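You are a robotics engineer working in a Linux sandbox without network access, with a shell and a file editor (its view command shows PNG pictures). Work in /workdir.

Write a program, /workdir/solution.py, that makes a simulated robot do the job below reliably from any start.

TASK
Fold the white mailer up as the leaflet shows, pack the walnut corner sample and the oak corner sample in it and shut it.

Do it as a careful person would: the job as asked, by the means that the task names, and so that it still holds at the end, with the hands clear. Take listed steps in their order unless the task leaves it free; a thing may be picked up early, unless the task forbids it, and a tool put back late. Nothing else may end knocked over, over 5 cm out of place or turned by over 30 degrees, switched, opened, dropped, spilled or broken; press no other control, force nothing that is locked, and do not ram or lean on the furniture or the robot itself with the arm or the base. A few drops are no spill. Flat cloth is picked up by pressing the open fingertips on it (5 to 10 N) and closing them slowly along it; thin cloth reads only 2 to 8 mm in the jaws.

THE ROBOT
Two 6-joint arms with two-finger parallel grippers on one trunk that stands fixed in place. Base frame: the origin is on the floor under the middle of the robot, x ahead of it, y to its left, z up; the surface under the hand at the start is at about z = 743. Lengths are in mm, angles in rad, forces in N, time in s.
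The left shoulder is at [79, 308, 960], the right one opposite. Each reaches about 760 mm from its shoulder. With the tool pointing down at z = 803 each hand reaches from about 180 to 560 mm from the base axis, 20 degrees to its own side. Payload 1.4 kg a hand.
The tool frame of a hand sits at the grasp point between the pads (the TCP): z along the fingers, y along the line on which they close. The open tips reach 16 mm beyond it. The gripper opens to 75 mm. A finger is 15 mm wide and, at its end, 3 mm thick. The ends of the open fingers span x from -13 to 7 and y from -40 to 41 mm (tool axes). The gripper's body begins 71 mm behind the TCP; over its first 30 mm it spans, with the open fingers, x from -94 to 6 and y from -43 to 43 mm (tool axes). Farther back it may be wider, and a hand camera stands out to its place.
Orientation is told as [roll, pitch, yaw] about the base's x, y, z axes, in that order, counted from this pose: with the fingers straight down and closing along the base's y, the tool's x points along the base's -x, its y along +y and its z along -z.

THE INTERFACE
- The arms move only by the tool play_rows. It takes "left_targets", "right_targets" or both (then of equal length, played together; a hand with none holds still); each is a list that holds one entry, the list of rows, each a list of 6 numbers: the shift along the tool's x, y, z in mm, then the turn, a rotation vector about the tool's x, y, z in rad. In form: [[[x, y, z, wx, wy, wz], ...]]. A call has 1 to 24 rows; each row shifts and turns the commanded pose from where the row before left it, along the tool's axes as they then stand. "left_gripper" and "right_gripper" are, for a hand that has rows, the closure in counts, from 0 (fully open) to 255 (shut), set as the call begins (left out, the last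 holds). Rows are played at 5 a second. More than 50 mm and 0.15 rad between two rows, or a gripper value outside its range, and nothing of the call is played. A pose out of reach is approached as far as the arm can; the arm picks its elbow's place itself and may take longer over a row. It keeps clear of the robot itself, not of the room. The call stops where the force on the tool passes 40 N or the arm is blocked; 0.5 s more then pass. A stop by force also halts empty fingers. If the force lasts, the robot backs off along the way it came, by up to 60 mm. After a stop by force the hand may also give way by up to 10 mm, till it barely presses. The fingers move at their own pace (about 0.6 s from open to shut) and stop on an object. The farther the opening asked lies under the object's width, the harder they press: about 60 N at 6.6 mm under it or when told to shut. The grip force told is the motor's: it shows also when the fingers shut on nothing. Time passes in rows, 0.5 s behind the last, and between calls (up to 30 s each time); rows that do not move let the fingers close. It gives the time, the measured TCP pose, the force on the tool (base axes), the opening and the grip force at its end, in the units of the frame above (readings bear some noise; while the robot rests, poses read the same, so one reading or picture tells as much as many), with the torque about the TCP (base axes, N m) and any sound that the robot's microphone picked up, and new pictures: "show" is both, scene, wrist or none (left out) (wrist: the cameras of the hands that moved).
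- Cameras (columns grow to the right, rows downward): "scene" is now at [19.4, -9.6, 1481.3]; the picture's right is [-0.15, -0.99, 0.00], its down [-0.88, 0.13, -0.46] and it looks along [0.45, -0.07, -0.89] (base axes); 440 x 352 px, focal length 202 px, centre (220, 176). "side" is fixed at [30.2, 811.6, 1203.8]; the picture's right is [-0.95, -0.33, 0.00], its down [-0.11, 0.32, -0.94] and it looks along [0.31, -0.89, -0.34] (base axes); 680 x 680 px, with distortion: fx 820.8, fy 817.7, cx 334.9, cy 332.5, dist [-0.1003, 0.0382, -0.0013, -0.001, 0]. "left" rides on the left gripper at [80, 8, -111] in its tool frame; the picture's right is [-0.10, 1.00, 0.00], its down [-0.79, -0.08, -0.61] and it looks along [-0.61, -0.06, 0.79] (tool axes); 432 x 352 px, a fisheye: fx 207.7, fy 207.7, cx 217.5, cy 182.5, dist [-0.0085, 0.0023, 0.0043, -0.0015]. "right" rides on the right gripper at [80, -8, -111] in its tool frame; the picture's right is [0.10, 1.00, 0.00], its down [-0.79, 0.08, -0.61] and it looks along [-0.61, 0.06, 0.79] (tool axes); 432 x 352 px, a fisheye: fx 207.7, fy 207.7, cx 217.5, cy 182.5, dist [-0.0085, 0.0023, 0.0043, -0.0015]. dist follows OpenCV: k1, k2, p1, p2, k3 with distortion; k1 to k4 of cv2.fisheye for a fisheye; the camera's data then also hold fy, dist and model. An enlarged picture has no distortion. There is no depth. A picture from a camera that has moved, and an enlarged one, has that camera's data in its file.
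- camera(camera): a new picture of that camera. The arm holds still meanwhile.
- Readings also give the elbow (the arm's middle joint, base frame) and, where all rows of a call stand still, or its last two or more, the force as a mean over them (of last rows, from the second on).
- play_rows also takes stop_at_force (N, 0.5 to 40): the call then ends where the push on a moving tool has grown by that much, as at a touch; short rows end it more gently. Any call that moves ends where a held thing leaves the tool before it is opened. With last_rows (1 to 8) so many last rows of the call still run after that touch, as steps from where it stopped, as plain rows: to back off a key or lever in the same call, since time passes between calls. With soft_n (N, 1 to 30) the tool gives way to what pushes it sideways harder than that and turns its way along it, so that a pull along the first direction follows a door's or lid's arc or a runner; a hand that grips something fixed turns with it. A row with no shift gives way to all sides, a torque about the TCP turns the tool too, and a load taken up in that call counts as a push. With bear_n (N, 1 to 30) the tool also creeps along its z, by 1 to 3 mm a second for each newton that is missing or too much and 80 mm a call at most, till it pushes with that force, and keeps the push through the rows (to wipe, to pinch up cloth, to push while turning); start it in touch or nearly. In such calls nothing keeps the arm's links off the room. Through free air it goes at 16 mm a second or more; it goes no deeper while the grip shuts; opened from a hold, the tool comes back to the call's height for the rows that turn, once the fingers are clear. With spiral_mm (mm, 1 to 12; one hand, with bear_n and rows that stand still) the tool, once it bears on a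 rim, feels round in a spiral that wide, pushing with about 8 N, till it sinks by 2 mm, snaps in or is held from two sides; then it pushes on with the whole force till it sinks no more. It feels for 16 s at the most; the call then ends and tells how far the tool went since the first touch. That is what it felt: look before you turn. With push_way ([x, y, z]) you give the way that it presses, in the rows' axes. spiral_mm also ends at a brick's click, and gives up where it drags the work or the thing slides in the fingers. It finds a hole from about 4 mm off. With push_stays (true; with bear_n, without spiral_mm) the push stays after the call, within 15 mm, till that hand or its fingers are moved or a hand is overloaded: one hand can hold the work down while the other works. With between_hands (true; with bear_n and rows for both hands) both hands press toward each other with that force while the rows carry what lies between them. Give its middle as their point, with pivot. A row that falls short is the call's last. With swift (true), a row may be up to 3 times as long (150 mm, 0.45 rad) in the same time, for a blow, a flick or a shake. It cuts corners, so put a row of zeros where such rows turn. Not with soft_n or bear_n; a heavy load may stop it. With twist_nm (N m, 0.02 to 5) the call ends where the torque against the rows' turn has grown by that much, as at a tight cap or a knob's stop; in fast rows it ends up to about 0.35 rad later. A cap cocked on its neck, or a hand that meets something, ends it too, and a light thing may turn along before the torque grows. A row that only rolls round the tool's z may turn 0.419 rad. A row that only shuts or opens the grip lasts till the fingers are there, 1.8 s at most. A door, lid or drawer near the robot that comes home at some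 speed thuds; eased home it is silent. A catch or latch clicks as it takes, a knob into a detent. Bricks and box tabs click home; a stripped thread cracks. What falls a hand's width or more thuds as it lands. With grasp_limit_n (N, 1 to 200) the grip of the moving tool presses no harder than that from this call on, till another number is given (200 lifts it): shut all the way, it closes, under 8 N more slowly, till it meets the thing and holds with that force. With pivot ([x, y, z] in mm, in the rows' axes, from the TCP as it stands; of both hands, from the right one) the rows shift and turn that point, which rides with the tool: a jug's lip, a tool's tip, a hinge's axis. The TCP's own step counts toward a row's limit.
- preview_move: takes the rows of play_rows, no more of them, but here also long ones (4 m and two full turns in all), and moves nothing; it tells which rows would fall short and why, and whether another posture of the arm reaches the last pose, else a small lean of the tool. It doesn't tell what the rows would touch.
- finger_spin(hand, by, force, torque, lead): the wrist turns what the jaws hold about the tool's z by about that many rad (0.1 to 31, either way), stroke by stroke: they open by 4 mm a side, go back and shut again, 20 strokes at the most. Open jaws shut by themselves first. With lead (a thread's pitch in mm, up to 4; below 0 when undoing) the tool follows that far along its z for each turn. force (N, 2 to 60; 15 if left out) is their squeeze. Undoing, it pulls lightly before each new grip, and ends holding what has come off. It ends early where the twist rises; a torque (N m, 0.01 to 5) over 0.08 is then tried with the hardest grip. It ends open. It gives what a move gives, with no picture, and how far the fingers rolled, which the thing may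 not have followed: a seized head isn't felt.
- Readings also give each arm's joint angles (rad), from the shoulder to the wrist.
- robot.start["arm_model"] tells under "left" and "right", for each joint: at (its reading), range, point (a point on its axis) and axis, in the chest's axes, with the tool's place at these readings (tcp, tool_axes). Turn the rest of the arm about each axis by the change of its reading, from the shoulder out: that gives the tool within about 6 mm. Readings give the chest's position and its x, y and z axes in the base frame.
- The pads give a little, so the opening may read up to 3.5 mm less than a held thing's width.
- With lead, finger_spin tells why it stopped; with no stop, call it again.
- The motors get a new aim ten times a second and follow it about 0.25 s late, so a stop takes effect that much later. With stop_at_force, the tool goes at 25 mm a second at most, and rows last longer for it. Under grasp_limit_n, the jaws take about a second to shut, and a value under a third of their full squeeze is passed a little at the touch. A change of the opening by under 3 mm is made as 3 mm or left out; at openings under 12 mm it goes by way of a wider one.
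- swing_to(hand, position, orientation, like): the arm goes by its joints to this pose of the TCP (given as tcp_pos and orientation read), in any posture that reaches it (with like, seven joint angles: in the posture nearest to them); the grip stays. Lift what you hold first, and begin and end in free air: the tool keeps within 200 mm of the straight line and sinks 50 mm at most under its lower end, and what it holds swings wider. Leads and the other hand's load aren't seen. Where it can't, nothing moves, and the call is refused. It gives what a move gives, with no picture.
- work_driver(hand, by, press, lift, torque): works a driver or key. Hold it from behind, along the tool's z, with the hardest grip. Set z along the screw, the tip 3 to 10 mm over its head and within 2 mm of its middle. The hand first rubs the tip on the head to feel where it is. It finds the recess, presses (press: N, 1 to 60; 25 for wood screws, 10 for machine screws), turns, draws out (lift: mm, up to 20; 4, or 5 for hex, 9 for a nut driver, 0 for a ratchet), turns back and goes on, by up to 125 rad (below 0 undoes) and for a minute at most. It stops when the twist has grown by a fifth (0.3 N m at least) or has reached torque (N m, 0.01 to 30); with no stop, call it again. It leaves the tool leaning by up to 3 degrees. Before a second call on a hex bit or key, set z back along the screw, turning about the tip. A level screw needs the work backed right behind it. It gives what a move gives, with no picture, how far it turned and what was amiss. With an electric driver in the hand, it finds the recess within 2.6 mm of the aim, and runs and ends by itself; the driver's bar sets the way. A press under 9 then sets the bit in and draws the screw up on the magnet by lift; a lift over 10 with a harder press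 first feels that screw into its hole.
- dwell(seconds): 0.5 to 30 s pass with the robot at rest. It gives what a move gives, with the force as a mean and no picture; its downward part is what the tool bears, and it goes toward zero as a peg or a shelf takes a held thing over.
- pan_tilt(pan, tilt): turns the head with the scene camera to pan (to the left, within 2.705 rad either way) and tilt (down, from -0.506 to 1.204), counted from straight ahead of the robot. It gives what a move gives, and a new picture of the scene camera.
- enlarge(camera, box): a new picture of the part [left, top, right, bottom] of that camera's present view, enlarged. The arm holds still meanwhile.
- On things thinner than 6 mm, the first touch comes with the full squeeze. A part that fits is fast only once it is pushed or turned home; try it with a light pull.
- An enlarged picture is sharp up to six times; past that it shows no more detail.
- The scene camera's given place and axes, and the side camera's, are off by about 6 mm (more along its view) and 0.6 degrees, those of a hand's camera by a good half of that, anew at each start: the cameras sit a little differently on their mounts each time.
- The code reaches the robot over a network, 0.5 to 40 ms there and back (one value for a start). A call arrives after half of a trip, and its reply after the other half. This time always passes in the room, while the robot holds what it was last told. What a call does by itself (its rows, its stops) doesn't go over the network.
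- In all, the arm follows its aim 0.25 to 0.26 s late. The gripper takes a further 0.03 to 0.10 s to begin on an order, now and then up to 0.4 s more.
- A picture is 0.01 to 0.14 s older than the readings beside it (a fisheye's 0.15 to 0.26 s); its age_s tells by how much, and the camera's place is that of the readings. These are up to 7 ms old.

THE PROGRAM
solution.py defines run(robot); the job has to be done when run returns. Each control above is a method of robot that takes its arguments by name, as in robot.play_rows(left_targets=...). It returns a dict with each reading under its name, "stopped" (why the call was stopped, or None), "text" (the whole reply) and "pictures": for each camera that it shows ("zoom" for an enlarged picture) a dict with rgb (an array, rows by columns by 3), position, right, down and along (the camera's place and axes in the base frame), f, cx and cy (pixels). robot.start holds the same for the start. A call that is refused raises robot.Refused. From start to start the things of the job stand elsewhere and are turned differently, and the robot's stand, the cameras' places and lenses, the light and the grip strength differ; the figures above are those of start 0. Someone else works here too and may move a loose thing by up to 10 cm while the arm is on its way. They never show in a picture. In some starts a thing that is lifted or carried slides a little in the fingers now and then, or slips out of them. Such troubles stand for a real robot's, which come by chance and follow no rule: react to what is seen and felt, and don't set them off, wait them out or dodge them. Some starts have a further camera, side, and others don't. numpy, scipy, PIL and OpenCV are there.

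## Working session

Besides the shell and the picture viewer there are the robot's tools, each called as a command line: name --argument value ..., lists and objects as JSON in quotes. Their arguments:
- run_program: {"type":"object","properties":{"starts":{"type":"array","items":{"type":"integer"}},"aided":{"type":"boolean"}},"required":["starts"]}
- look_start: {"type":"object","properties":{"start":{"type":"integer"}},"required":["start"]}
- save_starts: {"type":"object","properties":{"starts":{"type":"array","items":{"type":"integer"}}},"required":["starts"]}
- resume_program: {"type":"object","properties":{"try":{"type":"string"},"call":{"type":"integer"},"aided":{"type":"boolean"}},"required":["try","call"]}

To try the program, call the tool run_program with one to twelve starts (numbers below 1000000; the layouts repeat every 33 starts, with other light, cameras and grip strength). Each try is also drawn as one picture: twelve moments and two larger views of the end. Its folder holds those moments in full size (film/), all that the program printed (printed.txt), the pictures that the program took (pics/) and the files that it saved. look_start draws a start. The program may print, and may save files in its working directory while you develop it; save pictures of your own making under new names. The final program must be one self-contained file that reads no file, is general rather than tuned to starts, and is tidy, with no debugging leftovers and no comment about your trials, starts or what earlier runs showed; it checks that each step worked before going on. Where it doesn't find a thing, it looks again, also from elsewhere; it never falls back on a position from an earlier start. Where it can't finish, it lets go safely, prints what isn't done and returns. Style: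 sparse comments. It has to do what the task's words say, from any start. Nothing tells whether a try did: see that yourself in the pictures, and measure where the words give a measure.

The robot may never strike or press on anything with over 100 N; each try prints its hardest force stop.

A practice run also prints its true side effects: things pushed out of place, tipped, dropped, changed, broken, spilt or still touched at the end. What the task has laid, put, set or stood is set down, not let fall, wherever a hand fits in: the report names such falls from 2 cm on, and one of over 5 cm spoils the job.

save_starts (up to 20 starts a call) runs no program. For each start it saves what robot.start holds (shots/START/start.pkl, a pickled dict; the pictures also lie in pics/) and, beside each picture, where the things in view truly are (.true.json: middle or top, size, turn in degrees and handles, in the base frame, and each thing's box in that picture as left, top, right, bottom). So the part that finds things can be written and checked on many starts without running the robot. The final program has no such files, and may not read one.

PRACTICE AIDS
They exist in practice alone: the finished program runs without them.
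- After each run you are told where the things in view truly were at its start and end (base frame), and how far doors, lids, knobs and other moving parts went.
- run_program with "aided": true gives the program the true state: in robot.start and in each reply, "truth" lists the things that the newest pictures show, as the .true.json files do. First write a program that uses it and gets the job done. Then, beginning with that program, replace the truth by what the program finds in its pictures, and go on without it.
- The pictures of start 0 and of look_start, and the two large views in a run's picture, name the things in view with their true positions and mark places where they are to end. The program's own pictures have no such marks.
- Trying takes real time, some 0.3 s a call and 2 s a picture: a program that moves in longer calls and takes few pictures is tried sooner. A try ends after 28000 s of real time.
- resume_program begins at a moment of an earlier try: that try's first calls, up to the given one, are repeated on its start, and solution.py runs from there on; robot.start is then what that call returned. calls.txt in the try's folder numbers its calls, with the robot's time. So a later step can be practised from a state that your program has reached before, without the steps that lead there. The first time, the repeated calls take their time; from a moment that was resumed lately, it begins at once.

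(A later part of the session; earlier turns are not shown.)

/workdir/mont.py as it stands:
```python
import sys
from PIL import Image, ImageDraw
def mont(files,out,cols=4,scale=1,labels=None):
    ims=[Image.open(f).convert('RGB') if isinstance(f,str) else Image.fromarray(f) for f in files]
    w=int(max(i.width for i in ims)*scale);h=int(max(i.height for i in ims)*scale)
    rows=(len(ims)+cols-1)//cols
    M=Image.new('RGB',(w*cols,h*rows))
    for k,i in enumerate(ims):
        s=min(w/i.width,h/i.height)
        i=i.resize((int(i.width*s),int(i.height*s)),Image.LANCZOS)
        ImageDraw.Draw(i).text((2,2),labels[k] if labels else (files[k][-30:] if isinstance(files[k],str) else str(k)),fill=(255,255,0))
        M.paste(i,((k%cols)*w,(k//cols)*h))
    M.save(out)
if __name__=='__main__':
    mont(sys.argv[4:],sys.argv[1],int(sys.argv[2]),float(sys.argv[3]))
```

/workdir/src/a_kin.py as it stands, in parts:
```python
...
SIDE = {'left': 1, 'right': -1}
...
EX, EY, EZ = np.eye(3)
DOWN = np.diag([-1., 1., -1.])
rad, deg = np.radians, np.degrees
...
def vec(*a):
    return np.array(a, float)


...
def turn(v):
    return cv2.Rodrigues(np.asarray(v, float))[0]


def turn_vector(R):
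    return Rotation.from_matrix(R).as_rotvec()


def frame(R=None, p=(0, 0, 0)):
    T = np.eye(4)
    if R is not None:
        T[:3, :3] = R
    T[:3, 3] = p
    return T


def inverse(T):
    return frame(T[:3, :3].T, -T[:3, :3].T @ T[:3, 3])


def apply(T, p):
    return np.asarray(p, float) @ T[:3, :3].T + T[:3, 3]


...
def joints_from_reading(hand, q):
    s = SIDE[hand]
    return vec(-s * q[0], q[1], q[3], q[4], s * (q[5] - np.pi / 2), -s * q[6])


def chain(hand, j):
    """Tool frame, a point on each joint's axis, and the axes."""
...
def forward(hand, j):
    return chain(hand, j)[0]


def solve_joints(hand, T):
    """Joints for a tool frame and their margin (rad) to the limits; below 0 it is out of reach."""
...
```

run_program --starts '[24,22]' --aided true

```text
start 24: the program ran to its end; ended at 195 s after 120 calls; force stops 0; side effects: none; picture: runs/005_start24/film.png
truly, at the start (base frame, mm): white mailer middle [368.0, 28.0, 743.0], turned -92.0 degrees; walnut corner sample middle [616.0, 263.0, 751.0], turned -30.0 degrees; white mailer inside top [372.0, 28.0, 744.0], turned -92.0 degrees; oak corner sample middle [377.0, -318.0, 751.0], turned -134.0 degrees; shirt mount middle [357.0, 699.0, 740.0], turned -92.0 degrees; white mailer left inner wall middle [375.0, 237.0, 743.0], turned to -0.0 degrees (shut 90.0, open 0.0); white mailer right inner wall middle [362.0, -181.0, 743.0], turned to -0.0 degrees (shut 90.0, open 0.0); white mailer left wall top middle [374.0, 202.0, 743.0], turned to -0.0 degrees (shut 90.0, open 0.0); mailer leaflet middle [639.0, -386.0, 874.0], turned -92.0 degrees; white mailer right wall top middle [363.0, -147.0, 743.0], turned to -0.0 degrees (shut 90.0, open 0.0);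 white mailer left outer wall middle [373.0, 168.0, 743.0], turned to 0.0 degrees (shut 90.0, open 0.0); white mailer left front ear middle [276.0, 165.0, 743.0], turned to -0.0 degrees (shut 90.0, open 0.0); white mailer right front ear middle [267.0, -104.0, 743.0], turned to -0.0 degrees (shut 90.0, open 0.0); white mailer right outer wall middle [364.0, -112.0, 743.0], turned to 0.0 degrees (shut 90.0, open 0.0)
truly, at the end (base frame, mm): white mailer middle [368.0, 28.0, 743.0], turned -92.0 degrees; walnut corner sample middle [616.0, 263.0, 751.0], turned -30.0 degrees; white mailer inside top [372.0, 28.0, 744.0], turned -92.0 degrees; oak corner sample middle [377.0, -318.0, 751.0], turned -134.0 degrees; white mailer left inner wall middle [375.0, 237.0, 743.0], turned to -0.0 degrees (shut 90.0, open 0.0); shirt mount middle [357.0, 699.0, 740.0], turned -92.0 degrees; white mailer left wall top middle [374.0, 202.0, 743.0], turned to -0.0 degrees (shut 90.0, open 0.0); white mailer right inner wall middle [362.0, -181.0, 743.0], turned to -0.0 degrees (shut 90.0, open 0.0); white mailer left front ear middle [276.0, 165.0, 743.0], turned to -0.0 degrees (shut 90.0, open 0.0); mailer leaflet middle [639.0, -386.0, 874.0], turned -92.0 degrees; white mailer left outer wall middle [373.0, 168.0, 743.0], turned to 0.0 degrees (shut 90.0, open 0.0); white mailer right wall top middle [363.0, -147.0, 743.0], turned to -0.0 degrees (shut 90.0, open 0.0); white mailer left back ear middle [469.0, 159.0, 743.0], turned to 0.0 degrees (shut 90.0, open 0.0); white mailer right outer wall middle [364.0, -112.0, 743.0], turned to 0.0 degrees (shut 90.0, open 0.0); white mailer right front ear middle [267.0, -104.0, 743.0], turned to -0.0 degrees (shut 90.0, open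 0.0); white mailer right back ear middle [461.0, -110.0, 743.0], turned to 0.0 degrees (shut 90.0, open 0.0)
truly, parts that move: white mailer left inner wall turns from 90 (shut) to 0 (open) degrees: -0 at the start, -0 to -0 on the way, -0 at the end; white mailer right inner wall turns from 90 (shut) to 0 (open) degrees: -0 at the start, -0 to -0 on the way, -0 at the end; white mailer left wall top turns from 90 (shut) to 0 (open) degrees: -0 at the start, -0 to -0 on the way, -0 at the end; white mailer right wall top turns from 90 (shut) to 0 (open) degrees: -0 at the start, -0 to -0 on the way, -0 at the end; white mailer left outer wall turns from 90 (shut) to 0 (open) degrees: 0 at the start, 0 to 0 on the way, 0 at the end; white mailer left front ear turns from 90 (shut) to 0 (open) degrees: -0 at the start, -0 to -0 on the way, -0 at the end; white mailer right front ear turns from 90 (shut) to 0 (open) degrees: -0 at the start, -0 to -0 on the way, -0 at the end; white mailer right outer wall turns from 90 (shut) to 0 (open) degrees: 0 at the start, 0 to 0 on the way, 0 at the end

start 22: the program ran to its end; ended at 192 s after 119 calls; force stops 0; side effects: none; picture: runs/005_start22/film.png
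truly, at the start (base frame, mm): white mailer middle [394.0, 32.0, 758.0], turned -81.0 degrees; walnut corner sample middle [514.0, 326.0, 766.0], turned -88.0 degrees; white mailer inside top [398.0, 32.0, 759.0], turned -81.0 degrees; oak corner sample middle [520.0, -260.0, 766.0], turned -50.0 degrees; white mailer left front ear middle [277.0, 150.0, 758.0], turned to -0.0 degrees (shut 90.0, open 0.0); white mailer left outer wall middle [372.0, 170.0, 758.0], turned to 0.0 degrees (shut 90.0, open 0.0); white mailer left wall top middle [366.0, 204.0, 758.0], turned to -0.0 degrees (shut 90.0, open 0.0); white mailer left inner wall middle [361.0, 238.0, 758.0], turned to -0.0 degrees (shut 90.0, open 0.0); white mailer front wall middle [297.0, 16.0, 758.0], turned to 0.0 degrees (shut 90.0, open 0.0); white mailer left back ear middle [468.0, 180.0, 758.0], turned to 0.0 degrees (shut 90.0, open 0.0); white mailer back wall middle [491.0, 47.0, 758.0], turned to 0.0 degrees (shut 90.0, open 0.0); white mailer right front ear middle [320.0, -117.0, 758.0], turned to -0.0 degrees (shut 90.0, open 0.0); white mailer left lid wing middle [568.0, 182.0, 758.0], turned to 0.0 degrees (shut 90.0, open 0.0); white mailer right outer wall middle [416.0, -106.0, 758.0], turned to 0.0 degrees (shut 90.0, open 0.0); white mailer lid middle [586.0, 63.0, 758.0], turned to -0.0 degrees (shut 90.0, open 0.0); packing work board middle [523.0, -49.0, 752.0], turned -81.0 degrees
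truly, at the end (base frame, mm): white mailer middle [394.0, 32.0, 758.0], turned -81.0 degrees; walnut corner sample middle [514.0, 326.0, 766.0], turned -88.0 degrees; white mailer inside top [398.0, 32.0, 759.0], turned -81.0 degrees; oak corner sample middle [520.0, -260.0, 766.0], turned -50.0 degrees; white mailer left inner wall middle [361.0, 238.0, 758.0], turned to -0.0 degrees (shut 90.0, open 0.0); shirt mount middle [257.0, 686.0, 755.0], turned -78.0 degrees; white mailer left wall top middle [366.0, 204.0, 758.0], turned to -0.0 degrees (shut 90.0, open 0.0); white mailer left outer wall middle [372.0, 170.0, 758.0], turned to 0.0 degrees (shut 90.0, open 0.0); white mailer left front ear middle [277.0, 150.0, 758.0], turned to -0.0 degrees (shut 90.0, open 0.0); white mailer right inner wall middle [427.0, -175.0, 758.0], turned to -0.0 degrees (shut 90.0, open 0.0); white mailer left back ear middle [468.0, 180.0, 758.0], turned to 0.0 degrees (shut 90.0, open 0.0); white mailer right wall top middle [422.0, -141.0, 758.0], turned to -0.0 degrees (shut 90.0, open 0.0); white mailer right front ear middle [320.0, -117.0, 758.0], turned to -0.0 degrees (shut 90.0, open 0.0); white mailer right outer wall middle [416.0, -106.0, 758.0], turned to 0.0 degrees (shut 90.0, open 0.0); white mailer left lid wing middle [568.0, 182.0, 758.0], turned to 0.0 degrees (shut 90.0, open 0.0)
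truly, parts that move: white mailer left front ear turns from 90 (shut) to 0 (open) degrees: -0 at the start, -0 to -0 on the way, -0 at the end; white mailer left outer wall turns from 90 (shut) to 0 (open) degrees: 0 at the start, 0 to 0 on the way, 0 at the end; white mailer left wall top turns from 90 (shut) to 0 (open) degrees: -0 at the start, -0 to -0 on the way, -0 at the end; white mailer left inner wall turns from 90 (shut) to 0 (open) degrees: -0 at the start, -0 to -0 on the way, -0 at the end; white mailer front wall turns from 90 (shut) to 0 (open) degrees: 0 at the start, 0 to 0 on the way, 0 at the end; white mailer left back ear turns from 90 (shut) to 0 (open) degrees: 0 at the start, 0 to 0 on the way, 0 at the end; white mailer back wall turns from 90 (shut) to 0 (open) degrees: 0 at the start, 0 to 0 on the way, 0 at the end; white mailer right front ear turns from 90 (shut) to 0 (open) degrees: -0 at the start, -0 to -0 on the way, -0 at the end
```

```bash
cd /workdir; cat > t5.py <<'E'
import pickle,sys
exec(open('src/a_kin.py').read())
np.set_printoptions(suppress=True,precision=1,linewidth=160)
for run in ['005_start24','005_start22']:
  s,log=pickle.load(open(f'runs/{run}/log.pkl','rb'))
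  for H in SIDE:
    E=[];prev=None
    for h,P,r in log:
        if P is None or h!=H: continue
        jm=joints_from_reading(h,r[h+'_joint angles']); jc=solve_joints(h,P[-1])[0]
        d=jc-solve_joints(h,P[-2])[0]
        if abs(d).max()>1e-6: prev=(d,jm); continue
        T,pts,ax=chain(h,jm)
        J=np.r_[np.cross(ax,T[:3,3]-pts).T/1000,ax.T]
        tau=J.T@np.r_[r[h+'_mean force'],r[h+'_torque']]
        E.append(np.r_[prev[0],jc-jm,tau])
        if run=='005_start24' and H=='left' and len(E)<14: print(prev[0]*1e3,(jc-jm)*1e3,(jm-prev[1])*1e3,tau*10,T[:3,3]-r[h+'_tcp_pos'])
    E=np.array(E)
    print(run,H,[ (np.median(E[E[:,k]>.015,6+k]*1e3).round().item(),np.median(E[E[:,k]<-.015,6+k]*1e3).round().item()) for k in range(6)], np.array([np.polyfit(E[:,6+k],E[:,12+k],1)[0] for k in range(6)]))
E
python3 t5.py; python3 mont.py m.png 4 1 $(ls runs/005_start24/pics/*left.png | sed -n 2,9p) $(ls runs/005_start24/pics/*zoom.png | sed -n 1,8p)
```

```text
[-31.3  77.5 -83.7 -19.4 -12.8  37.1] [ -6.3  19.7 -18.  -16.4 -13.5  11.3] [ 0.  0. -1. -2.  0.  9.] [ 2.3  8.3 25.2 17.9  0.9 -2.4] [-0.   0.4 -0.5]
[-15.8  19.8 -24.3  90.3  58.2  36. ] [ -7.7  28.7 -21.9   8.6  15.4   8.7] [ 0.  0.  0. 19. 12.  9.] [10.1 12.6 29.4 22.  -0.8 -3.9] [-0.2  0.3  0. ]
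[ 60.1  41.1 -58.6  10.1 -18.6  67.4] [  4.5  30.  -23.4  -8.1 -14.6  11.1] [ 2.  0.  0.  0. -7. 16.] [ 7.5 11.3 28.7 24.2  1.  -5.3] [-0.1  0.2  0.2]
[ -13.8  -31.7   72.1  -60.9   -4.7 -119.6] [ -4.4 -27.5   6.9  -5.6  -8.7  -9.7] [  0.  -4.   0. -18.   0. -28.] [ -1.8  -5.9 -24.2 -20.3   1.1   4.5] [-0.1 -0.3  0.1]
[ -17.9   17.8  -19.4   75.2   10.5 -178.4] [ -8.6  13.8 -12.6  11.8  15.9 -10. ] [  0.   0.   0.  13.   5. -43.] [12.2  6.  20.1 13.9  2.5  2.9] [-0.2  0.2 -0.4]
[   5.7   28.   -39.8   -7.  -110.1    6.7] [ 10.6  22.9 -13.  -10.6 -12.7  10.4] [  0.   2.  -3.   0. -22.   0.] [-7.4  9.9 28.4 21.5 -0.9  3.1] [-0.1 -0.3  0.5]
[ 32.7  -6.5  16.4 -11.3 -49.9 151. ] [  5.3 -29.6  18.7 -18.4  -9.1  15.5] [  0.   0.   0.  -7. -11.  32.] [ -5.2   0.2 -18.7 -12.3  -2.2   1.5] [0.3 0.2 0.2]
[  15.2   -5.9   13.8   10.   -22.7 -109. ] [  6.1  10.4   6.7   5.3 -10.5 -11.8] [  0.   0.   0.   7.  -3. -26.] [-2.6 -0.6  3.7  3.2 -0.3  0.7] [-0.1  0.   0. ]
[-13.3  -2.6   3.9   1.3  -3.5 112.1] [-8.8 11.5  3.3  6.7 -9.   6.9] [ 0.  0.  0.  0.  0. 28.] [ 4.   3.9 12.1  8.9  1.9 -2.2] [ 0.1  0.2 -0.4]
[  29.6    5.2   17.4  -52.8  -12.6 -103. ] [  8.1  19.2  21.5 -17.4 -13.  -11.6] [  0.   0.   2. -14.  -9. -25.] [ -2.  -13.4  -9.8  -2.5  -1.3  -0. ] [-0.1  0.2 -0.2]
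[ -11.9   42.8  -92.8   72.5   -0.8 -131.7] [ -8.   15.9   1.    4.9  11.8 -14.8] [  0.   2.  -1.  17.   0. -29.] [-8.1 14.3 29.1 27.1 -1.7  6.2] [-0.1 -0.3  0.1]
[-36.5 -51.   88.2 -54.7  52.1  88.4] [ -5.5 -32.   14.8 -10.8  19.7   9.7] [ -2.   0.   3. -16.  14.  19.] [ -4.1  -6.7 -26.  -19.5  -2.1  -2.9] [-0.5 -0.4 -0.5]
[  31.4   84.1 -104.3  115.5    4.2  125.5] [  4.   16.9  -9.7   5.2 -13.2   5.4] [ 0.  1. -3. 28. -2. 28.] [-2.4 12.2 27.2 20.1 -1.1 -3.3] [-0.6  0.1 -0.3]
005_start24 left [(5.0, -7.0), (20.0, -28.0), (18.0, -13.0), (6.0, -15.0), (19.0, -9.0), (8.0, -12.0)] [ -26.5   22.3 -127.4   76.9   -1.4   -5.3]
005_start24 right [(4.0, -4.0), (27.0, -28.0), (15.0, -21.0), (13.0, -11.0), (14.0, -13.0), (10.0, -15.0)] [ -34.7   33.8 -128.6   79.5   -1.1   -7.6]
005_start22 left [(4.0, -7.0), (23.0, -23.0), (8.0, -19.0), (15.0, -10.0), (20.0, -13.0), (13.0, -15.0)] [-44.4  28.6 -85.2  51.4   0.8  -5.7]
005_start22 right [(3.0, -5.0), (17.0, -30.0), (16.0, -14.0), (12.0, -19.0), (17.0, -20.0), (9.0, -14.0)] [ 10.5  22.3 -81.9  14.5  -2.1 -11.5]
```

View /workdir/m.png

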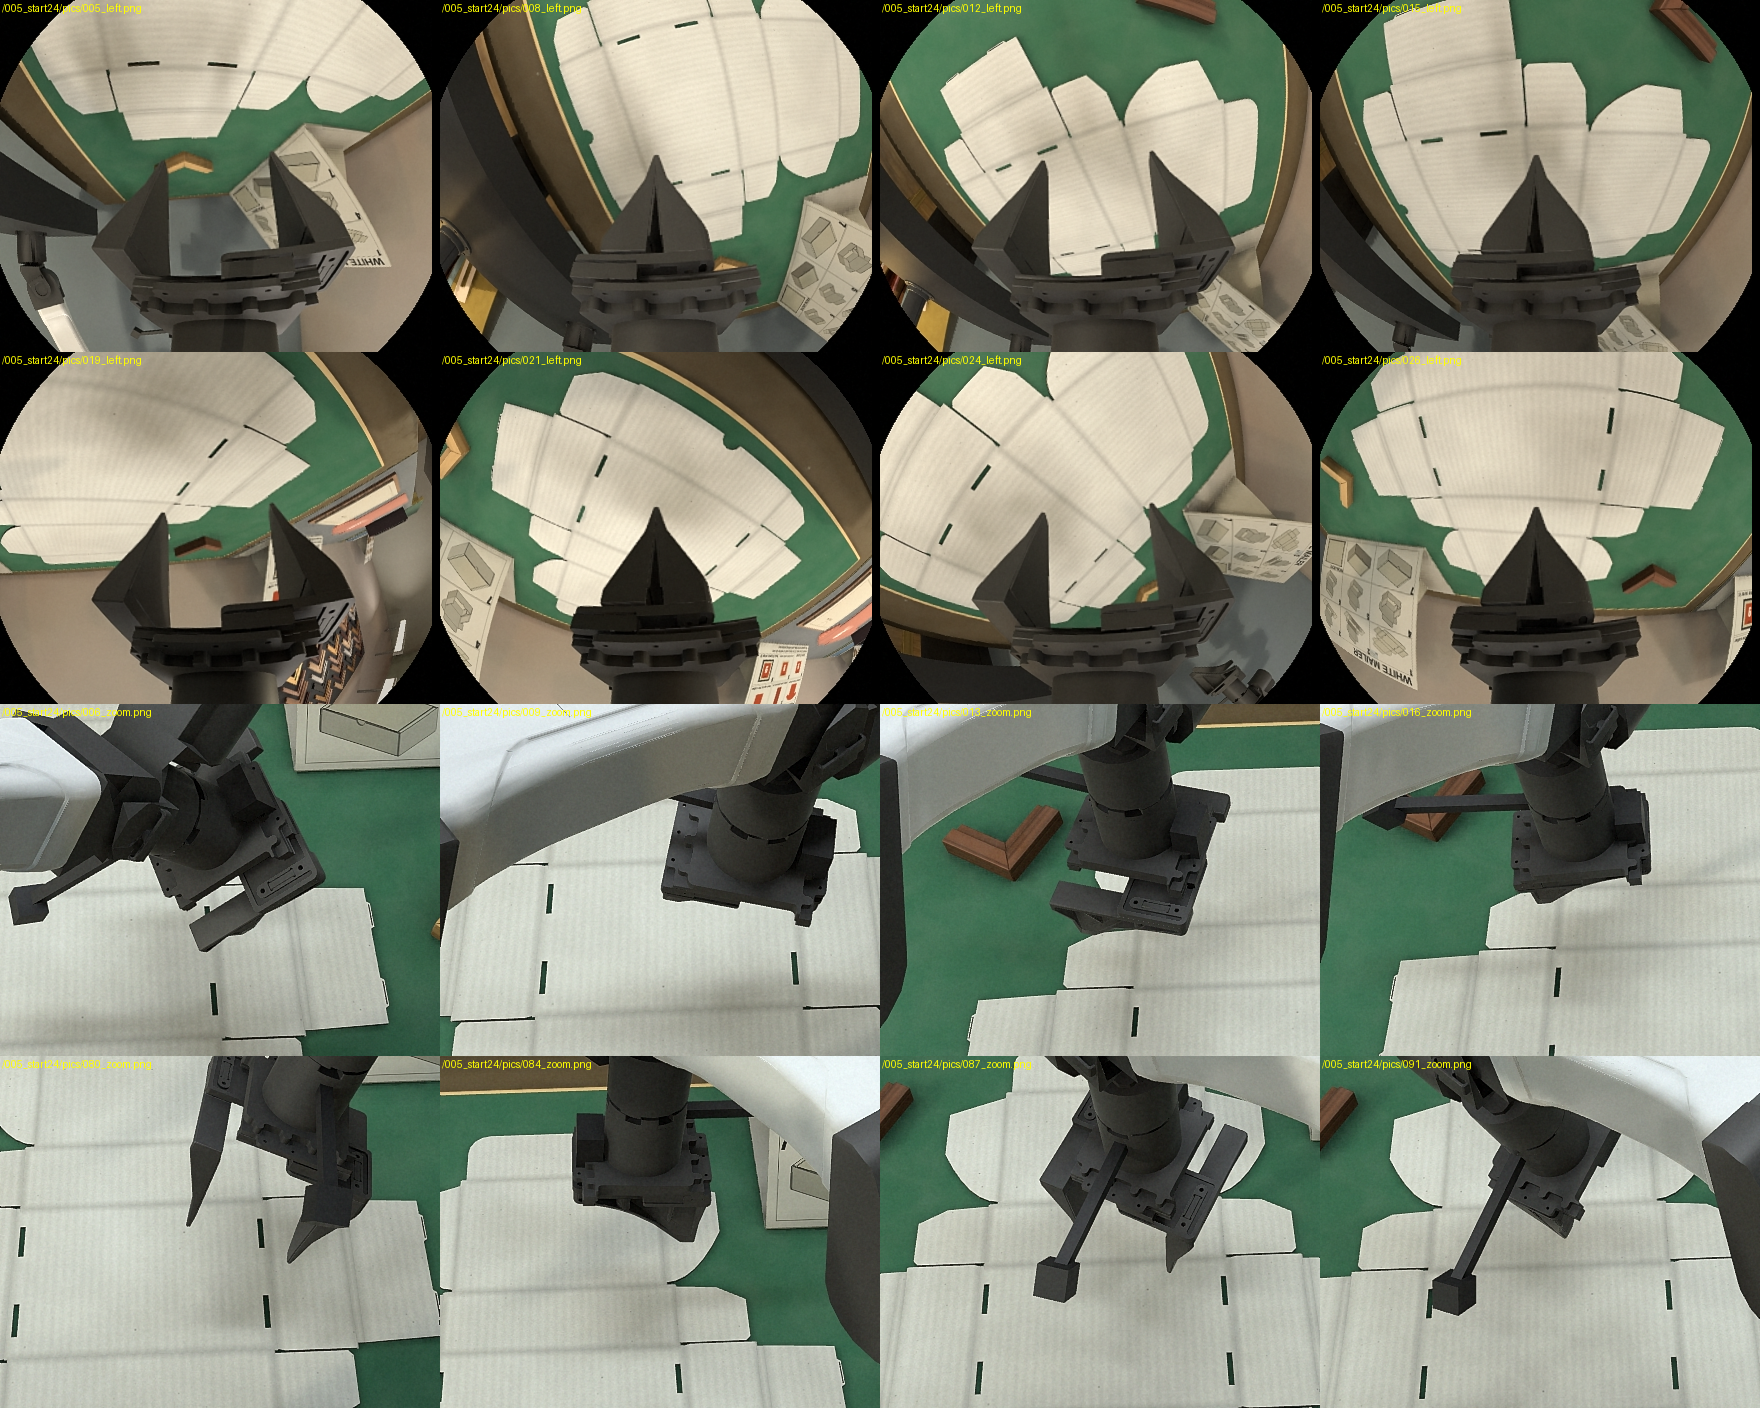

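```bash
cd /workdir
cat > src/b_cam.py <<'E'
def camera_frame(pic):
    R = np.array([pic['right'], pic['down'], pic['along']], float).T
    u, _, vt = np.linalg.svd(R)
    return frame(u @ vt, pic['position'])


def to_pixels(pic, P):
    """Points in the camera's axes to array coordinates (column, row)."""
    P = np.asarray(P, float)
    if pic.get('model') == 'fisheye':
        r = np.maximum(np.hypot(P[..., 0], P[..., 1]), 1e-9)
        t = np.minimum(np.arctan2(r, P[..., 2]), 1.6)
        k = pic['dist']
        scale = t * (1 + k[0] * t ** 2 + k[1] * t ** 4 + k[2] * t ** 6 + k[3] * t ** 8) / r
    else:
        scale = 1 / np.maximum(P[..., 2], 1.)
    f = vec(pic['f'], pic.get('fy') or pic['f'])
    return P[..., :2] * scale[..., None] * f + vec(pic['cx'], pic['cy']) - 0.5


def to_rays(pic, uv):
    f = vec(pic['f'], pic.get('fy') or pic['f'])
    xy = (np.asarray(uv, float) + 0.5 - vec(pic['cx'], pic['cy'])) / f
    r = np.maximum(np.linalg.norm(xy, axis=-1, keepdims=True), 1e-9)
    t = np.arctan(r)
    if pic.get('model') == 'fisheye':
        k, t = pic['dist'], r
        for _ in range(5):
            t = r / (1 + k[0] * t ** 2 + k[1] * t ** 4 + k[2] * t ** 6 + k[3] * t ** 8)
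    return np.concatenate([xy / r * np.sin(t), np.cos(t)], -1)


def sample(image, uv):
    uv = np.asarray(uv, np.float32)
    flat = uv.reshape(-1, 2)
    padded = np.zeros((-(-len(flat) // 1024) * 1024 or 1024, 2), np.float32)
    padded[:len(flat)] = flat
    out = cv2.remap(image, padded.reshape(-1, 1024, 2), None, cv2.INTER_LINEAR, borderMode=cv2.BORDER_REPLICATE)
    return out.reshape((-1,) + image.shape[2:])[:len(flat)].reshape(uv.shape[:-1] + image.shape[2:])


E
cat > t6.py <<'E'
import pickle,sys
for f in ['a_kin','b_cam']: exec(open(f'src/{f}.py').read())
from mont import mont
np.set_printoptions(suppress=True,precision=1,linewidth=180)
half=[(-129.7,11),(-129.7,105.5),(-127.5,106),(-125,142.7),(-112,168),(-73.7,168),(-70,164.3),(-68,165),(-68,172.5),(-63.6,173),(-61,240),(-48,240),(-46,242.7),(-24,242.7),(-22,240),(22,240),(24,242.7),(46,242.7),(48,240),(61,240),(63.6,173),(68,172.5),(68,165),(70,164),(73.8,168),(112,168),(125,142.8),(127,107),(129.5,105),(130,98),(132,98),(133.3,106),(138,115.2),(146,124.7),(160,136),(186,151.3),(233,151.3),(251.5,98.5),(258.5,98),(259,92.6),(293,92.6),(302,90.8),(308,86.6),(313,79),(315,70)]
poly=np.array(half+[(x,-y) for x,y in half[::-1]])
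pts=[];nor=[]
for a,b in zip(poly,poly[1:]):
    L=np.linalg.norm(b-a)
    if L<9: continue
    n=int(L/6); d=(b-a)/L
    for t in (np.arange(n)+.5)/n: pts.append(np.r_[a+t*(b-a),0]); nor.append([-d[1],d[0],0])
pts=np.array(pts);nor=np.array(nor)
def fit(pic,C,dbg=None):
    im=pic['rgb'].astype('f4'); red=im[...,0]; green=(im[...,1]-im[...,0])/(im[...,1]+im[...,0]+10)
    for rng in [30,25,15,8,4,3,3]:
        Ci=inverse(C); uv=to_pixels(pic,apply(Ci,pts)); tn=to_pixels(pic,apply(Ci,pts+np.cross(EZ,nor)))-uv
        n=np.c_[-tn[:,1],tn[:,0]]; n/=np.linalg.norm(n,axis=1)[:,None]+1e-9
        n*=np.sign(np.sum(n*(to_pixels(pic,apply(Ci,pts+nor))-uv),1))[:,None]
        s=np.arange(-rng,rng+.1,.25); q=uv[:,None]+s[None,:,None]*n[:,None]
        sc=(sample(red,q-n[:,None]*.7)-sample(red,q+n[:,None]*.7))*(sample(green,q+4*n[:,None])>.12)*(np.abs(sample(green,q-4*n[:,None]))<.06)
        k=sc.argmax(1); ok=(sc.max(1)>25)&(uv[:,0]>3)&(uv[:,0]<im.shape[1]-4)&(uv[:,1]>3)&(uv[:,1]<im.shape[0]-4)
        tg=q[np.arange(len(q)),k]
        f=lambda x:np.sum((to_pixels(pic,apply(inverse(C@frame(turn(x[3:]),x[:3])),pts[ok]))-tg[ok])*n[ok],1)
        r=least_squares(lambda x:np.r_[f(x),x[:3]/30,x[3:]*5],np.zeros(6),loss='cauchy',f_scale=rng/5,x_scale=[1,1,1,.005,.005,.005])
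        C=C@frame(turn(r.x[3:]),r.x[:3])
    return C,ok.sum(),np.median(abs(r.fun))
out={}
for run in ['005_start24','005_start22']:
  s,log=pickle.load(open(f'runs/{run}/log.pkl','rb'))
  th={t['name']:t for t in s['truth']}; m=th['white mailer']
  d=np.array(th['white mailer left inner wall']['handles'][0])-m['centre']
  B=frame(turn(EZ*np.arctan2(-d[0],d[1])),np.array(m['centre'])+[0,0,1.25])
  for H in SIDE:
    E=[]
    for h,P,r in log:
        if P is None or h!=H or h not in r.get('pictures',{}): continue
        pic=r['pictures'][h]; C0=camera_frame(pic); C,n,e=fit(pic,inverse(B)@C0); C=B@C
        T=frame(Rotation.from_euler('xyz',r[h+'_orientation']).as_matrix()@DOWN,r[h+'_tcp_pos'])
        Tt=C@inverse(C0)@T; j=solve_joints(h,T)[0]
        E.append((T,C0,C,n,e,solve_joints(h,P[-1])[0]-j))
        if run=='005_start24' and h=='left': print(n,round(e,2),Tt[:3,3]-T[:3,3],deg(turn_vector(Tt[:3,:3]@T[:3,:3].T)),(solve_joints(h,Tt)[0]-j)*1e3,j)
    out[run,H]=E
pickle.dump(out,open('cal.pkl','wb'))
E
python3 t6.py
```

```text
120 0.05 [-4.1 -5.5  5.4] [-2.3 -1.3  0.2] [-12.2 -31.8  50.4 -67.4   0.4 -19.6] [-0.8  0.6  1.6  0.3 -0.2  0.4]
137 0.22 [-5.2 -9.8 -5.8] [-3.  -1.3  1.3] [-15.5 -29.1  58.3 -80.3 -19.  -35.6] [-0.9  0.8  1.2  1.3  0.1  0.9]
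155 0.22 [-3.7 -5.2 -1.2] [-1.9 -2.7  0.7] [ -10.5  -63.5  112.7 -105.5   -8.9  -22.9] [-0.5  0.8  1.1  1.2  0.   1.4]
183 0.23 [-2.3 -4.1 -1.8] [-2.  -2.4  0.8] [ -6.4 -48.8  88.3 -93.5  -9.8 -19.7] [-0.5  0.8  1.3  1.   0.   1.1]
128 0.21 [-3.3 -5.7 -2.9] [-3.5 -2.2  1. ] [ -9.9 -39.9  61.  -72.8 -18.8 -30.5] [-0.8  0.6  1.8  1.   0.7 -1.4]
196 0.23 [-3.1 -6.3 -0.6] [-2.9 -1.9  0.7] [-10.9 -44.8  75.8 -89.4 -12.5 -23.3] [-0.8  0.7  1.5  1.   0.  -1.4]
149 0.24 [-6.7 -4.8  6.4] [-2.3 -2.   0.1] [-16.2 -45.5  66.3 -74.6  -3.2 -22.1] [-0.6  0.5  2.   0.2 -0.1  1.6]
186 0.23 [-0.9 -5.3  1.7] [-2.6 -2.4  0.3] [ -5.  -47.1  69.6 -82.2 -15.2 -13.2] [-0.5  0.6  1.6  0.9 -0.  -0.6]
120 0.03 [-6.  -8.5 -0.2] [-2.6 -1.4  1.1] [-20.7 -31.6  58.1 -80.4  -1.2 -40.3] [-0.9  0.6  1.5  0.9 -0.1  1.3]
154 0.04 [-2.5 -3.9  6.2] [-2.  -2.4 -0.1] [ -5.8 -46.5  72.8 -83.1  -9.3  -9.5] [-0.5  0.7  1.5  0.4 -0.4  0.1]
146 0.25 [1.3 0.5 1.1] [-2.5 -2.   0.8] [   5.4  -77.   161.1 -139.3  -13.   -12.3] [-0.6  1.   0.8  1.1 -0.2 -1.7]
181 0.02 [-5.1 -7.6  0.2] [-3.2 -1.1  0.6] [-14.1 -30.6  49.  -60.5 -10.8 -30.9] [-0.9  0.5  1.6  0.7  0.5 -0.7]
164 0.22 [-1.  -5.6 -6.6] [-1.6 -3.4  0.9] [  -8.3  -59.2  108.3 -117.6  -11.   -22.1] [-0.4  0.9  1.2  1.4 -0.2  0.8]
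119 0.21 [ 1.1 -0.9 -1.6] [-2.3 -3.4  1.1] [   6.   -67.2  114.3 -117.3  -17.2  -10. ] [-0.4  0.8  1.3  1.3  0.1 -1.6]
157 0.23 [-3.1 -4.   2.1] [-3.2 -2.1  0.6] [ -6.9 -47.5  60.8 -66.2 -15.6 -22.5] [-0.7  0.4  2.1  0.6  0.5 -1.4]
184 0.25 [-9.6 -5.   0.1] [-2.9 -1.6  0. ] [-23.  -26.9  57.7 -67.2  -0.2 -33. ] [-0.9  0.7  1.7  0.3  0.7  1.6]
140 0.23 [-6.3 -8.8  0.9] [-2.3 -1.9  0.6] [-22.8 -45.7  75.7 -85.7  -3.8 -33.2] [-0.7  0.7  1.3  1.1 -0.1  1.7]
151 0.24 [-4.9 -8.4 -3.2] [-2.7 -1.9  0.7] [ -14.3  -51.    99.2 -102.7  -14.6  -25.9] [-0.7  0.9  1.1  1.1  0.   0.9]
109 0.02 [-5.  -5.6 -0.2] [-2.7 -1.4  0.7] [-10.4 -50.8 102.6 -98.2  -8.8 -26.6] [-0.8  1.   1.   0.9  0.1  1. ]
89 0.08 [-4.8 -6.3  2.5] [-2.3 -1.7  0.2] [-12.1 -45.1  83.7 -88.2  -9.1 -18.7] [-0.7  0.9  1.3  0.7 -0.1  1.4]
183 0.04 [-2.3 -2.8 -0.9] [-2.3 -2.6  0.8] [  -5.2  -44.9   81.5 -104.9  -12.6  -20.2] [-0.6  0.7  1.7  0.9 -0.5 -1.4]
114 0.03 [-2.2 -4.4 -0. ] [-2.5 -1.4  0.8] [ -6.6 -39.7  77.1 -98.3  -7.7 -25.8] [-0.8  0.7  1.3  0.9 -0.5 -0.8]
99 0.21 [-6.8 -3.2  8.1] [-2.6 -1.7 -0.5] [ -8.1 -44.7  80.8 -89.4 -11.5 -10.1] [-0.7  0.8  1.5  0.1 -0.2 -0.6]
131 0.04 [-6.4 -8.  -3.9] [-2.8 -1.1  1. ] [-16.6 -21.6  48.6 -64.   -8.9 -39.3] [-0.9  0.8  1.3  0.9  0.4  0.7]
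138 0.03 [ 1.2 -3.5  0.7] [-2.2 -2.2  0.4] [   1.1  -64.   120.3 -107.9  -16.5  -10.3] [-0.4  1.   0.8  1.1 -0.  -0.2]
129 0.23 [-4.  -5.7  1.8] [-2.3 -2.3  1. ] [-20.2 -47.6  53.9 -65.3  -9.5 -38.3] [-0.6  0.2  2.3  0.6 -0.1  1.8]
```

```bash
cd /workdir; cat > t7.py <<'E'
import pickle,sys
for f in ['a_kin','b_cam']: exec(open(f'src/{f}.py').read())
np.set_printoptions(suppress=True,precision=1,linewidth=200)
out=pickle.load(open('cal.pkl','rb'))
def grav(h,j):
    T,p,a=chain(h,j); ms=[(2,1.0,(p[1]+p[2])/2),(3,1.0,(p[2]+p[3])/2),(4,.45,(p[3]+p[4])/2),(5,.4,p[4]),(6,.6,apply(T,(-44,0,-100)))]
    return np.array([sum(m*9.81*np.cross(c-p[k],-EZ)@a[k]/1000 for n,m,c in ms if k<n) for k in range(6)])
groups=dict(bt=3,br=3,jo=6,ct=3,cr=3,g=6,bl=6,gain=6,s2=12)
def model(h,T,C0,e,x,G):
    j=solve_joints(h,T)[0]
    z=lambda k:x.get(k,np.zeros(groups[k]))
    jj=j+(z('jo')+z('g')*G+z('bl')*e*100+z('gain')*(j-[0,.7,1.4,.9,0,0])+z('s2')[:6]*np.sin(j)+z('s2')[6:]*np.cos(j))/1e3
    return frame(turn(z('br')/1e3),z('bt')+[60,300*SIDE[h],960])@frame(None,[-60,-300*SIDE[h],-960])@forward(h,jj)@frame(turn(z('cr')/1e3),z('ct'))
for key,E in out.items():
    h=key[1]; Gs=[grav(h,solve_joints(h,e[0])[0]) for e in E]
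    for use in (['bt','br','ct','cr'],['jo','ct','cr'],['bt','jo','ct','cr'],['bt','br','jo','ct','cr'],['bt','br','jo','ct','cr','g'],['bt','br','jo','ct','cr','bl'],['bt','br','jo','ct','cr','gain'],['bt','br','jo','ct','cr','g','gain']):
        def un(v):
            o={};i=0
            for k in use: o[k]=v[i:i+groups[k]]; i+=groups[k]
            return o
        def res(v):
            r=[]
            for (T,C0,C,n,_,e),G in zip(E,Gs):
                Tt=C@inverse(C0)@T; M=model(h,T,C0,e,un(v),G)
                r.append(np.r_[Tt[:3,3]-M[:3,3],150*turn_vector(Tt[:3,:3]@M[:3,:3].T)])
            return np.array(r)
        s=least_squares(lambda v:np.r_[res(v).ravel(),v/60],np.zeros(sum(groups[k] for k in use)))
        print(key[0][-2:],h,'+'.join(use),res(s.x).std(0),' '.join(f'{k}{v}' for k,v in un(s.x).items()) if use[-1] in('g',) or len(use)==5 else '')
E
python3 t7.py
```

```text
24 left bt+br+ct+cr [1.9 2.  3.4 1.  1.5 1. ] 
24 left jo+ct+cr [1.7 2.8 1.7 0.8 0.8 0.7] 
24 left bt+jo+ct+cr [1.  1.  0.9 0.5 0.7 0.7] 
24 left bt+br+jo+ct+cr [1.  1.  0.6 0.4 0.6 0.6] bt[-13.8   2.8   3.6] br[  3.8 -10.5   2.9] jo[  2.9  14.7   9.1 -73.7 -21.4  -4.7] ct[-2.1 -0.3 -1.3] cr[ 2.8  2.3 -4.7]
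24 left bt+br+jo+ct+cr+g [1.  1.  0.5 0.3 0.4 0.6] bt[-13.2   1.5   2.5] br[ 5.4 -7.2  3.6] jo[  3.6  -9.2   9.1 -72.2 -20.8  -3.9] ct[-2.2 -0.3  0.1] cr[ 2.8  2.1 -3.9] g[ 0.   1.   1.7  6.7 14.5  0. ]
24 left bt+br+jo+ct+cr+bl [0.6 0.6 0.6 0.3 0.5 0.3] 
24 left bt+br+jo+ct+cr+gain [1.  1.  0.5 0.3 0.4 0.6] 
24 left bt+br+jo+ct+cr+g+gain [1.  1.  0.5 0.3 0.4 0.6] 
24 right bt+br+ct+cr [2.3 2.4 2.8 1.6 0.8 1.1] 
24 right jo+ct+cr [2.3 2.6 1.6 1.  1.1 0.8] 
24 right bt+jo+ct+cr [1.3 1.2 1.2 0.6 0.6 0.6] 
24 right bt+br+jo+ct+cr [1.2 1.1 0.8 0.5 0.5 0.5] bt[15.8 -5.3 -3.7] br[ -7.1 -17.6  -2.5] jo[-2.4 14.5  9.6 57.7 28.  31.8] ct[ 3.1 -1.6 -4.4] cr[ 0.4  5.2 31.9]
24 right bt+br+jo+ct+cr+g [1.1 1.1 0.8 0.3 0.3 0.5] bt[15.9 -5.5 -2.6] br[ -4.2 -18.7  -2.2] jo[-2.3 12.7  7.1 58.7 26.8 31.9] ct[ 3.2 -1.6 -2.3] cr[ 0.6  4.3 32. ] g[-0.   0.3  0.2 12.1 17.5  0. ]
24 right bt+br+jo+ct+cr+bl [0.7 0.7 0.5 0.3 0.4 0.3] 
24 right bt+br+jo+ct+cr+gain [1.1 1.1 0.8 0.3 0.4 0.5] 
24 right bt+br+jo+ct+cr+g+gain [1.1 1.1 0.8 0.3 0.3 0.5] 
22 left bt+br+ct+cr [1.2 1.7 2.5 1.2 0.6 1. ] 
22 left jo+ct+cr [1.2 1.7 1.  0.6 0.8 0.6] 
22 left bt+jo+ct+cr [1.  1.1 0.9 0.6 0.6 0.6] 
22 left bt+br+jo+ct+cr [1.  1.1 0.8 0.6 0.6 0.6] bt[ 6.1  2.9 -2.1] br[-0.9 -9.3  3.8] jo[  3.7  10.7   2.8  22.5 -29.   -3.3] ct[-2.4  0.9  2.4] cr[ 1.6  0.2 -3.3]
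22 left bt+br+jo+ct+cr+g [0.9 1.  0.6 0.4 0.5 0.6] bt[ 6.4  1.4 -5. ] br[ 0.  -8.5  4.9] jo[  4.9 -17.9  14.6  31.  -28.9  -1.9] ct[-2.5  0.9  4.3] cr[ 1. -1. -2.] g[-0.   1.6 -2.5 16.9 18.7  0. ]
22 left bt+br+jo+ct+cr+bl [0.6 0.8 0.5 0.5 0.5 0.3] 
22 left bt+br+jo+ct+cr+gain [0.9 1.  0.6 0.4 0.5 0.5] 
22 left bt+br+jo+ct+cr+g+gain [0.9 1.  0.5 0.4 0.4 0.5] 
22 right bt+br+ct+cr [1.5 1.2 0.9 0.6 0.5 0.5] 
22 right jo+ct+cr [1.5 1.7 1.1 0.6 0.6 0.4] 
22 right bt+jo+ct+cr [1.1 1.  0.8 0.6 0.6 0.4] 
22 right bt+br+jo+ct+cr [1.1 0.9 0.6 0.5 0.6 0.5] bt[ 6.8  3.3 -3.2] br[-7.3  1.4  0.8] jo[  0.8  -2.8  -1.4  24.9  -0.9 -34.6] ct[ 2.6 -2.6  0.1] cr[  0.5   6.3 -34.5]
22 right bt+br+jo+ct+cr+g [1.1 0.7 0.6 0.3 0.4 0.5] bt[ 6.4  3.5 -2.6] br[-4.  -2.   0.4] jo[  0.3  -4.1  -2.1  26.9  -0.7 -35.2] ct[ 2.6 -2.6  2.2] cr[  1.    5.1 -35.1] g[-0.   0.4 -0.5 14.7 19.   0. ]
22 right bt+br+jo+ct+cr+bl [0.5 0.7 0.5 0.4 0.4 0.3] 
22 right bt+br+jo+ct+cr+gain [1.  0.8 0.6 0.3 0.4 0.4] 
22 right bt+br+jo+ct+cr+g+gain [1.  0.8 0.6 0.3 0.4 0.4] 
```

```bash
cd /workdir; cat > t8.py <<'E'
src=open('t7.py').read().split('for key,E in')[0]
exec(src)
DB=vec(5,25,16,12,15,12)/1e3
for mode in ['lin','tanh']:
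 for key,E in out.items():
    h=key[1]; Gs=[grav(h,solve_joints(h,e[0])[0]) for e in E]
    if mode=='tanh': Gs=[np.r_[G[:3],np.tanh(G[3:]/.1)] for G in Gs]
    use=['bt','br','jo','ct','cr','g','bl']; sig=np.r_[[15]*3,[10]*3,[10,15,15,60,60,60],[4]*3,[5]*3,[1,1,1,20,20,1],[5]*6]
    def un(v):
        o={};i=0
        for k in use: o[k]=v[i:i+groups[k]]; i+=groups[k]
        return o
    def res(v):
        r=[]
        for (T,C0,C,n,_,e),G in zip(E,Gs):
            Tt=C@inverse(C0)@T; M=model(h,T,C0,np.clip(e/DB*1.5,-1,1)/100,un(v),G)
            r.append(np.r_[Tt[:3,3]-M[:3,3],250*turn_vector(Tt[:3,:3]@M[:3,:3].T)])
        return np.array(r)
    s=least_squares(lambda v:np.r_[res(v).ravel()/.6,v/sig],np.zeros(len(sig)))
    print(key[0][-2:],h,mode,res(s.x).std(0).round(2).tolist(),' '.join(f'{k}{v}' for k,v in un(s.x).items()))
    if mode=='tanh':
        st,log=pickle.load(open(f'runs/{key[0]}/log.pkl','rb'))
        ps=[r['pictures'][h] for hh,P,r in log if P is not None and hh==h and h in r.get('pictures',{}) and r[h+'_opening']<2]
        im=np.max([p['rgb'].mean(-1) for p in ps],0); sub=im[135:200,190:245]<120
        v=np.where(sub.sum(1)>=2)[0][0]; x=un(s.x); T,C0=E[0][:2]
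        Cm=frame(turn(x['cr']/1e3),x['ct'])@inverse(T)@C0
        print('   tip seen',np.where(sub[v+1])[0].mean()+190,v+135-.5,'pred',to_pixels(ps[0],apply(inverse(Cm),(6,0,16))),'nom',to_pixels(ps[0],apply(inverse(C0)@T,(6,0,16))))
E
python3 t8.py
```

```text
24 left lin [0.63, 0.51, 0.54, 0.42, 0.58, 0.47] bt[-14.2   2.5   3.2] br[ 6.9 -7.3  3.4] jo[  3.4  -1.    4.6 -71.4 -21.9  -8.1] ct[-2.1 -0.  -0.3] cr[ 3.   1.9 -0.1] g[-0.   0.8  0.9  7.8  8.1 -0. ] bl[-3.1 -0.7 -0.7 -0.7 -1.7 -0.8]
24 right lin [0.61, 0.6, 0.46, 0.37, 0.36, 0.43] bt[15.1 -5.1 -2.5] br[ -4.7 -15.1  -3.2] jo[-3.2  7.7  6.7 58.2 25.  61.2] ct[ 3.1 -2.7 -2.9] cr[-0.4  5.2  0.6] g[-0.   0.7  0.   9.   3.   0. ] bl[-3.  -2.  -0.3 -1.6 -2.6 -1.4]
22 left lin [0.65, 0.67, 0.41, 0.55, 0.59, 0.43] bt[ 5.2  2.7 -1.9] br[ -2.6 -10.4   4.3] jo[  4.3   4.   -1.8  25.1 -28.4  -4.3] ct[-2.5  1.   4.2] cr[ 1.2 -0.9 -0.1] g[ 0.   0.7  0.1 12.8 14.4  0. ] bl[-2.9 -1.5 -0.1 -0.2 -2.6 -2.4]
22 right lin [0.52, 0.54, 0.51, 0.42, 0.55, 0.5] bt[ 5.4  3.4 -0.7] br[-4.3  1.6 -0.5] jo[ -0.5  -2.6  -6.   23.1  -2.3 -71.5] ct[ 2.9 -0.7  1.8] cr[-0.   5.3 -0.4] g[ 0.   0.6  0.  10.3  9.1 -0. ] bl[-2.7 -1.6 -0.9 -1.1 -1.9 -1.2]
24 left tanh [0.62, 0.49, 0.53, 0.36, 0.54, 0.47] bt[-14.1   2.6   3.1] br[ 6.7 -7.7  3.2] jo[  3.2  -1.3   5.  -70.9 -22.   -8.4] ct[-2.1 -0.  -0.3] cr[ 2.9  1.9 -0.1] g[0.  0.8 0.8 3.  1.9 0. ] bl[-3.1 -0.6 -0.8 -1.5 -1.6 -0.9]
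   tip seen 216.0 154.5 pred [216.4 153.7] nom [216.6 156.3]
24 right tanh [0.57, 0.56, 0.48, 0.37, 0.33, 0.43] bt[15.4 -5.1 -1.7] br[ -3.6 -16.2  -3. ] jo[-3.  10.9  8.  54.2 24.6 61.6] ct[ 3.  -2.6 -3.1] cr[-1.1  4.7  0.6] g[-0.   0.6  0.5  3.5  0.9  0. ] bl[-3.  -2.  -0.5 -1.7 -2.5 -1.5]
   tip seen 221.5 159.5 pred [221.9 157.3] nom [218.9 155.5]
22 left tanh [0.67, 0.72, 0.43, 0.52, 0.51, 0.42] bt[ 5.5  3.  -1.9] br[-2.2 -9.8  3.8] jo[  3.8   3.4  -2.   25.3 -28.5  -5.4] ct[-2.5  1.2  3.9] cr[ 0.8 -0.7 -0.1] g[-0.   0.7  0.3  3.8  2.4  0. ] bl[-2.8 -1.7 -0.5 -1.5 -2.5 -2.3]
   tip seen 214.5 157.5 pred [214.2 155.8] nom [216.2 155.8]
22 right tanh [0.49, 0.55, 0.5, 0.36, 0.38, 0.5] bt[ 5.5  3.4 -0. ] br[-4.3  1.  -0.6] jo[ -0.6  -2.1  -5.2  21.   -2.2 -71.6] ct[ 2.9 -0.6  1.8] cr[-0.5  5.1 -0.5] g[ 0.   0.6  0.3  3.8  1.9 -0. ] bl[-2.7 -1.6 -0.9 -1.9 -1.8 -1.3]
   tip seen 218.5 161.5 pred [218.5 160.5] nom [218.2 155.6]
```

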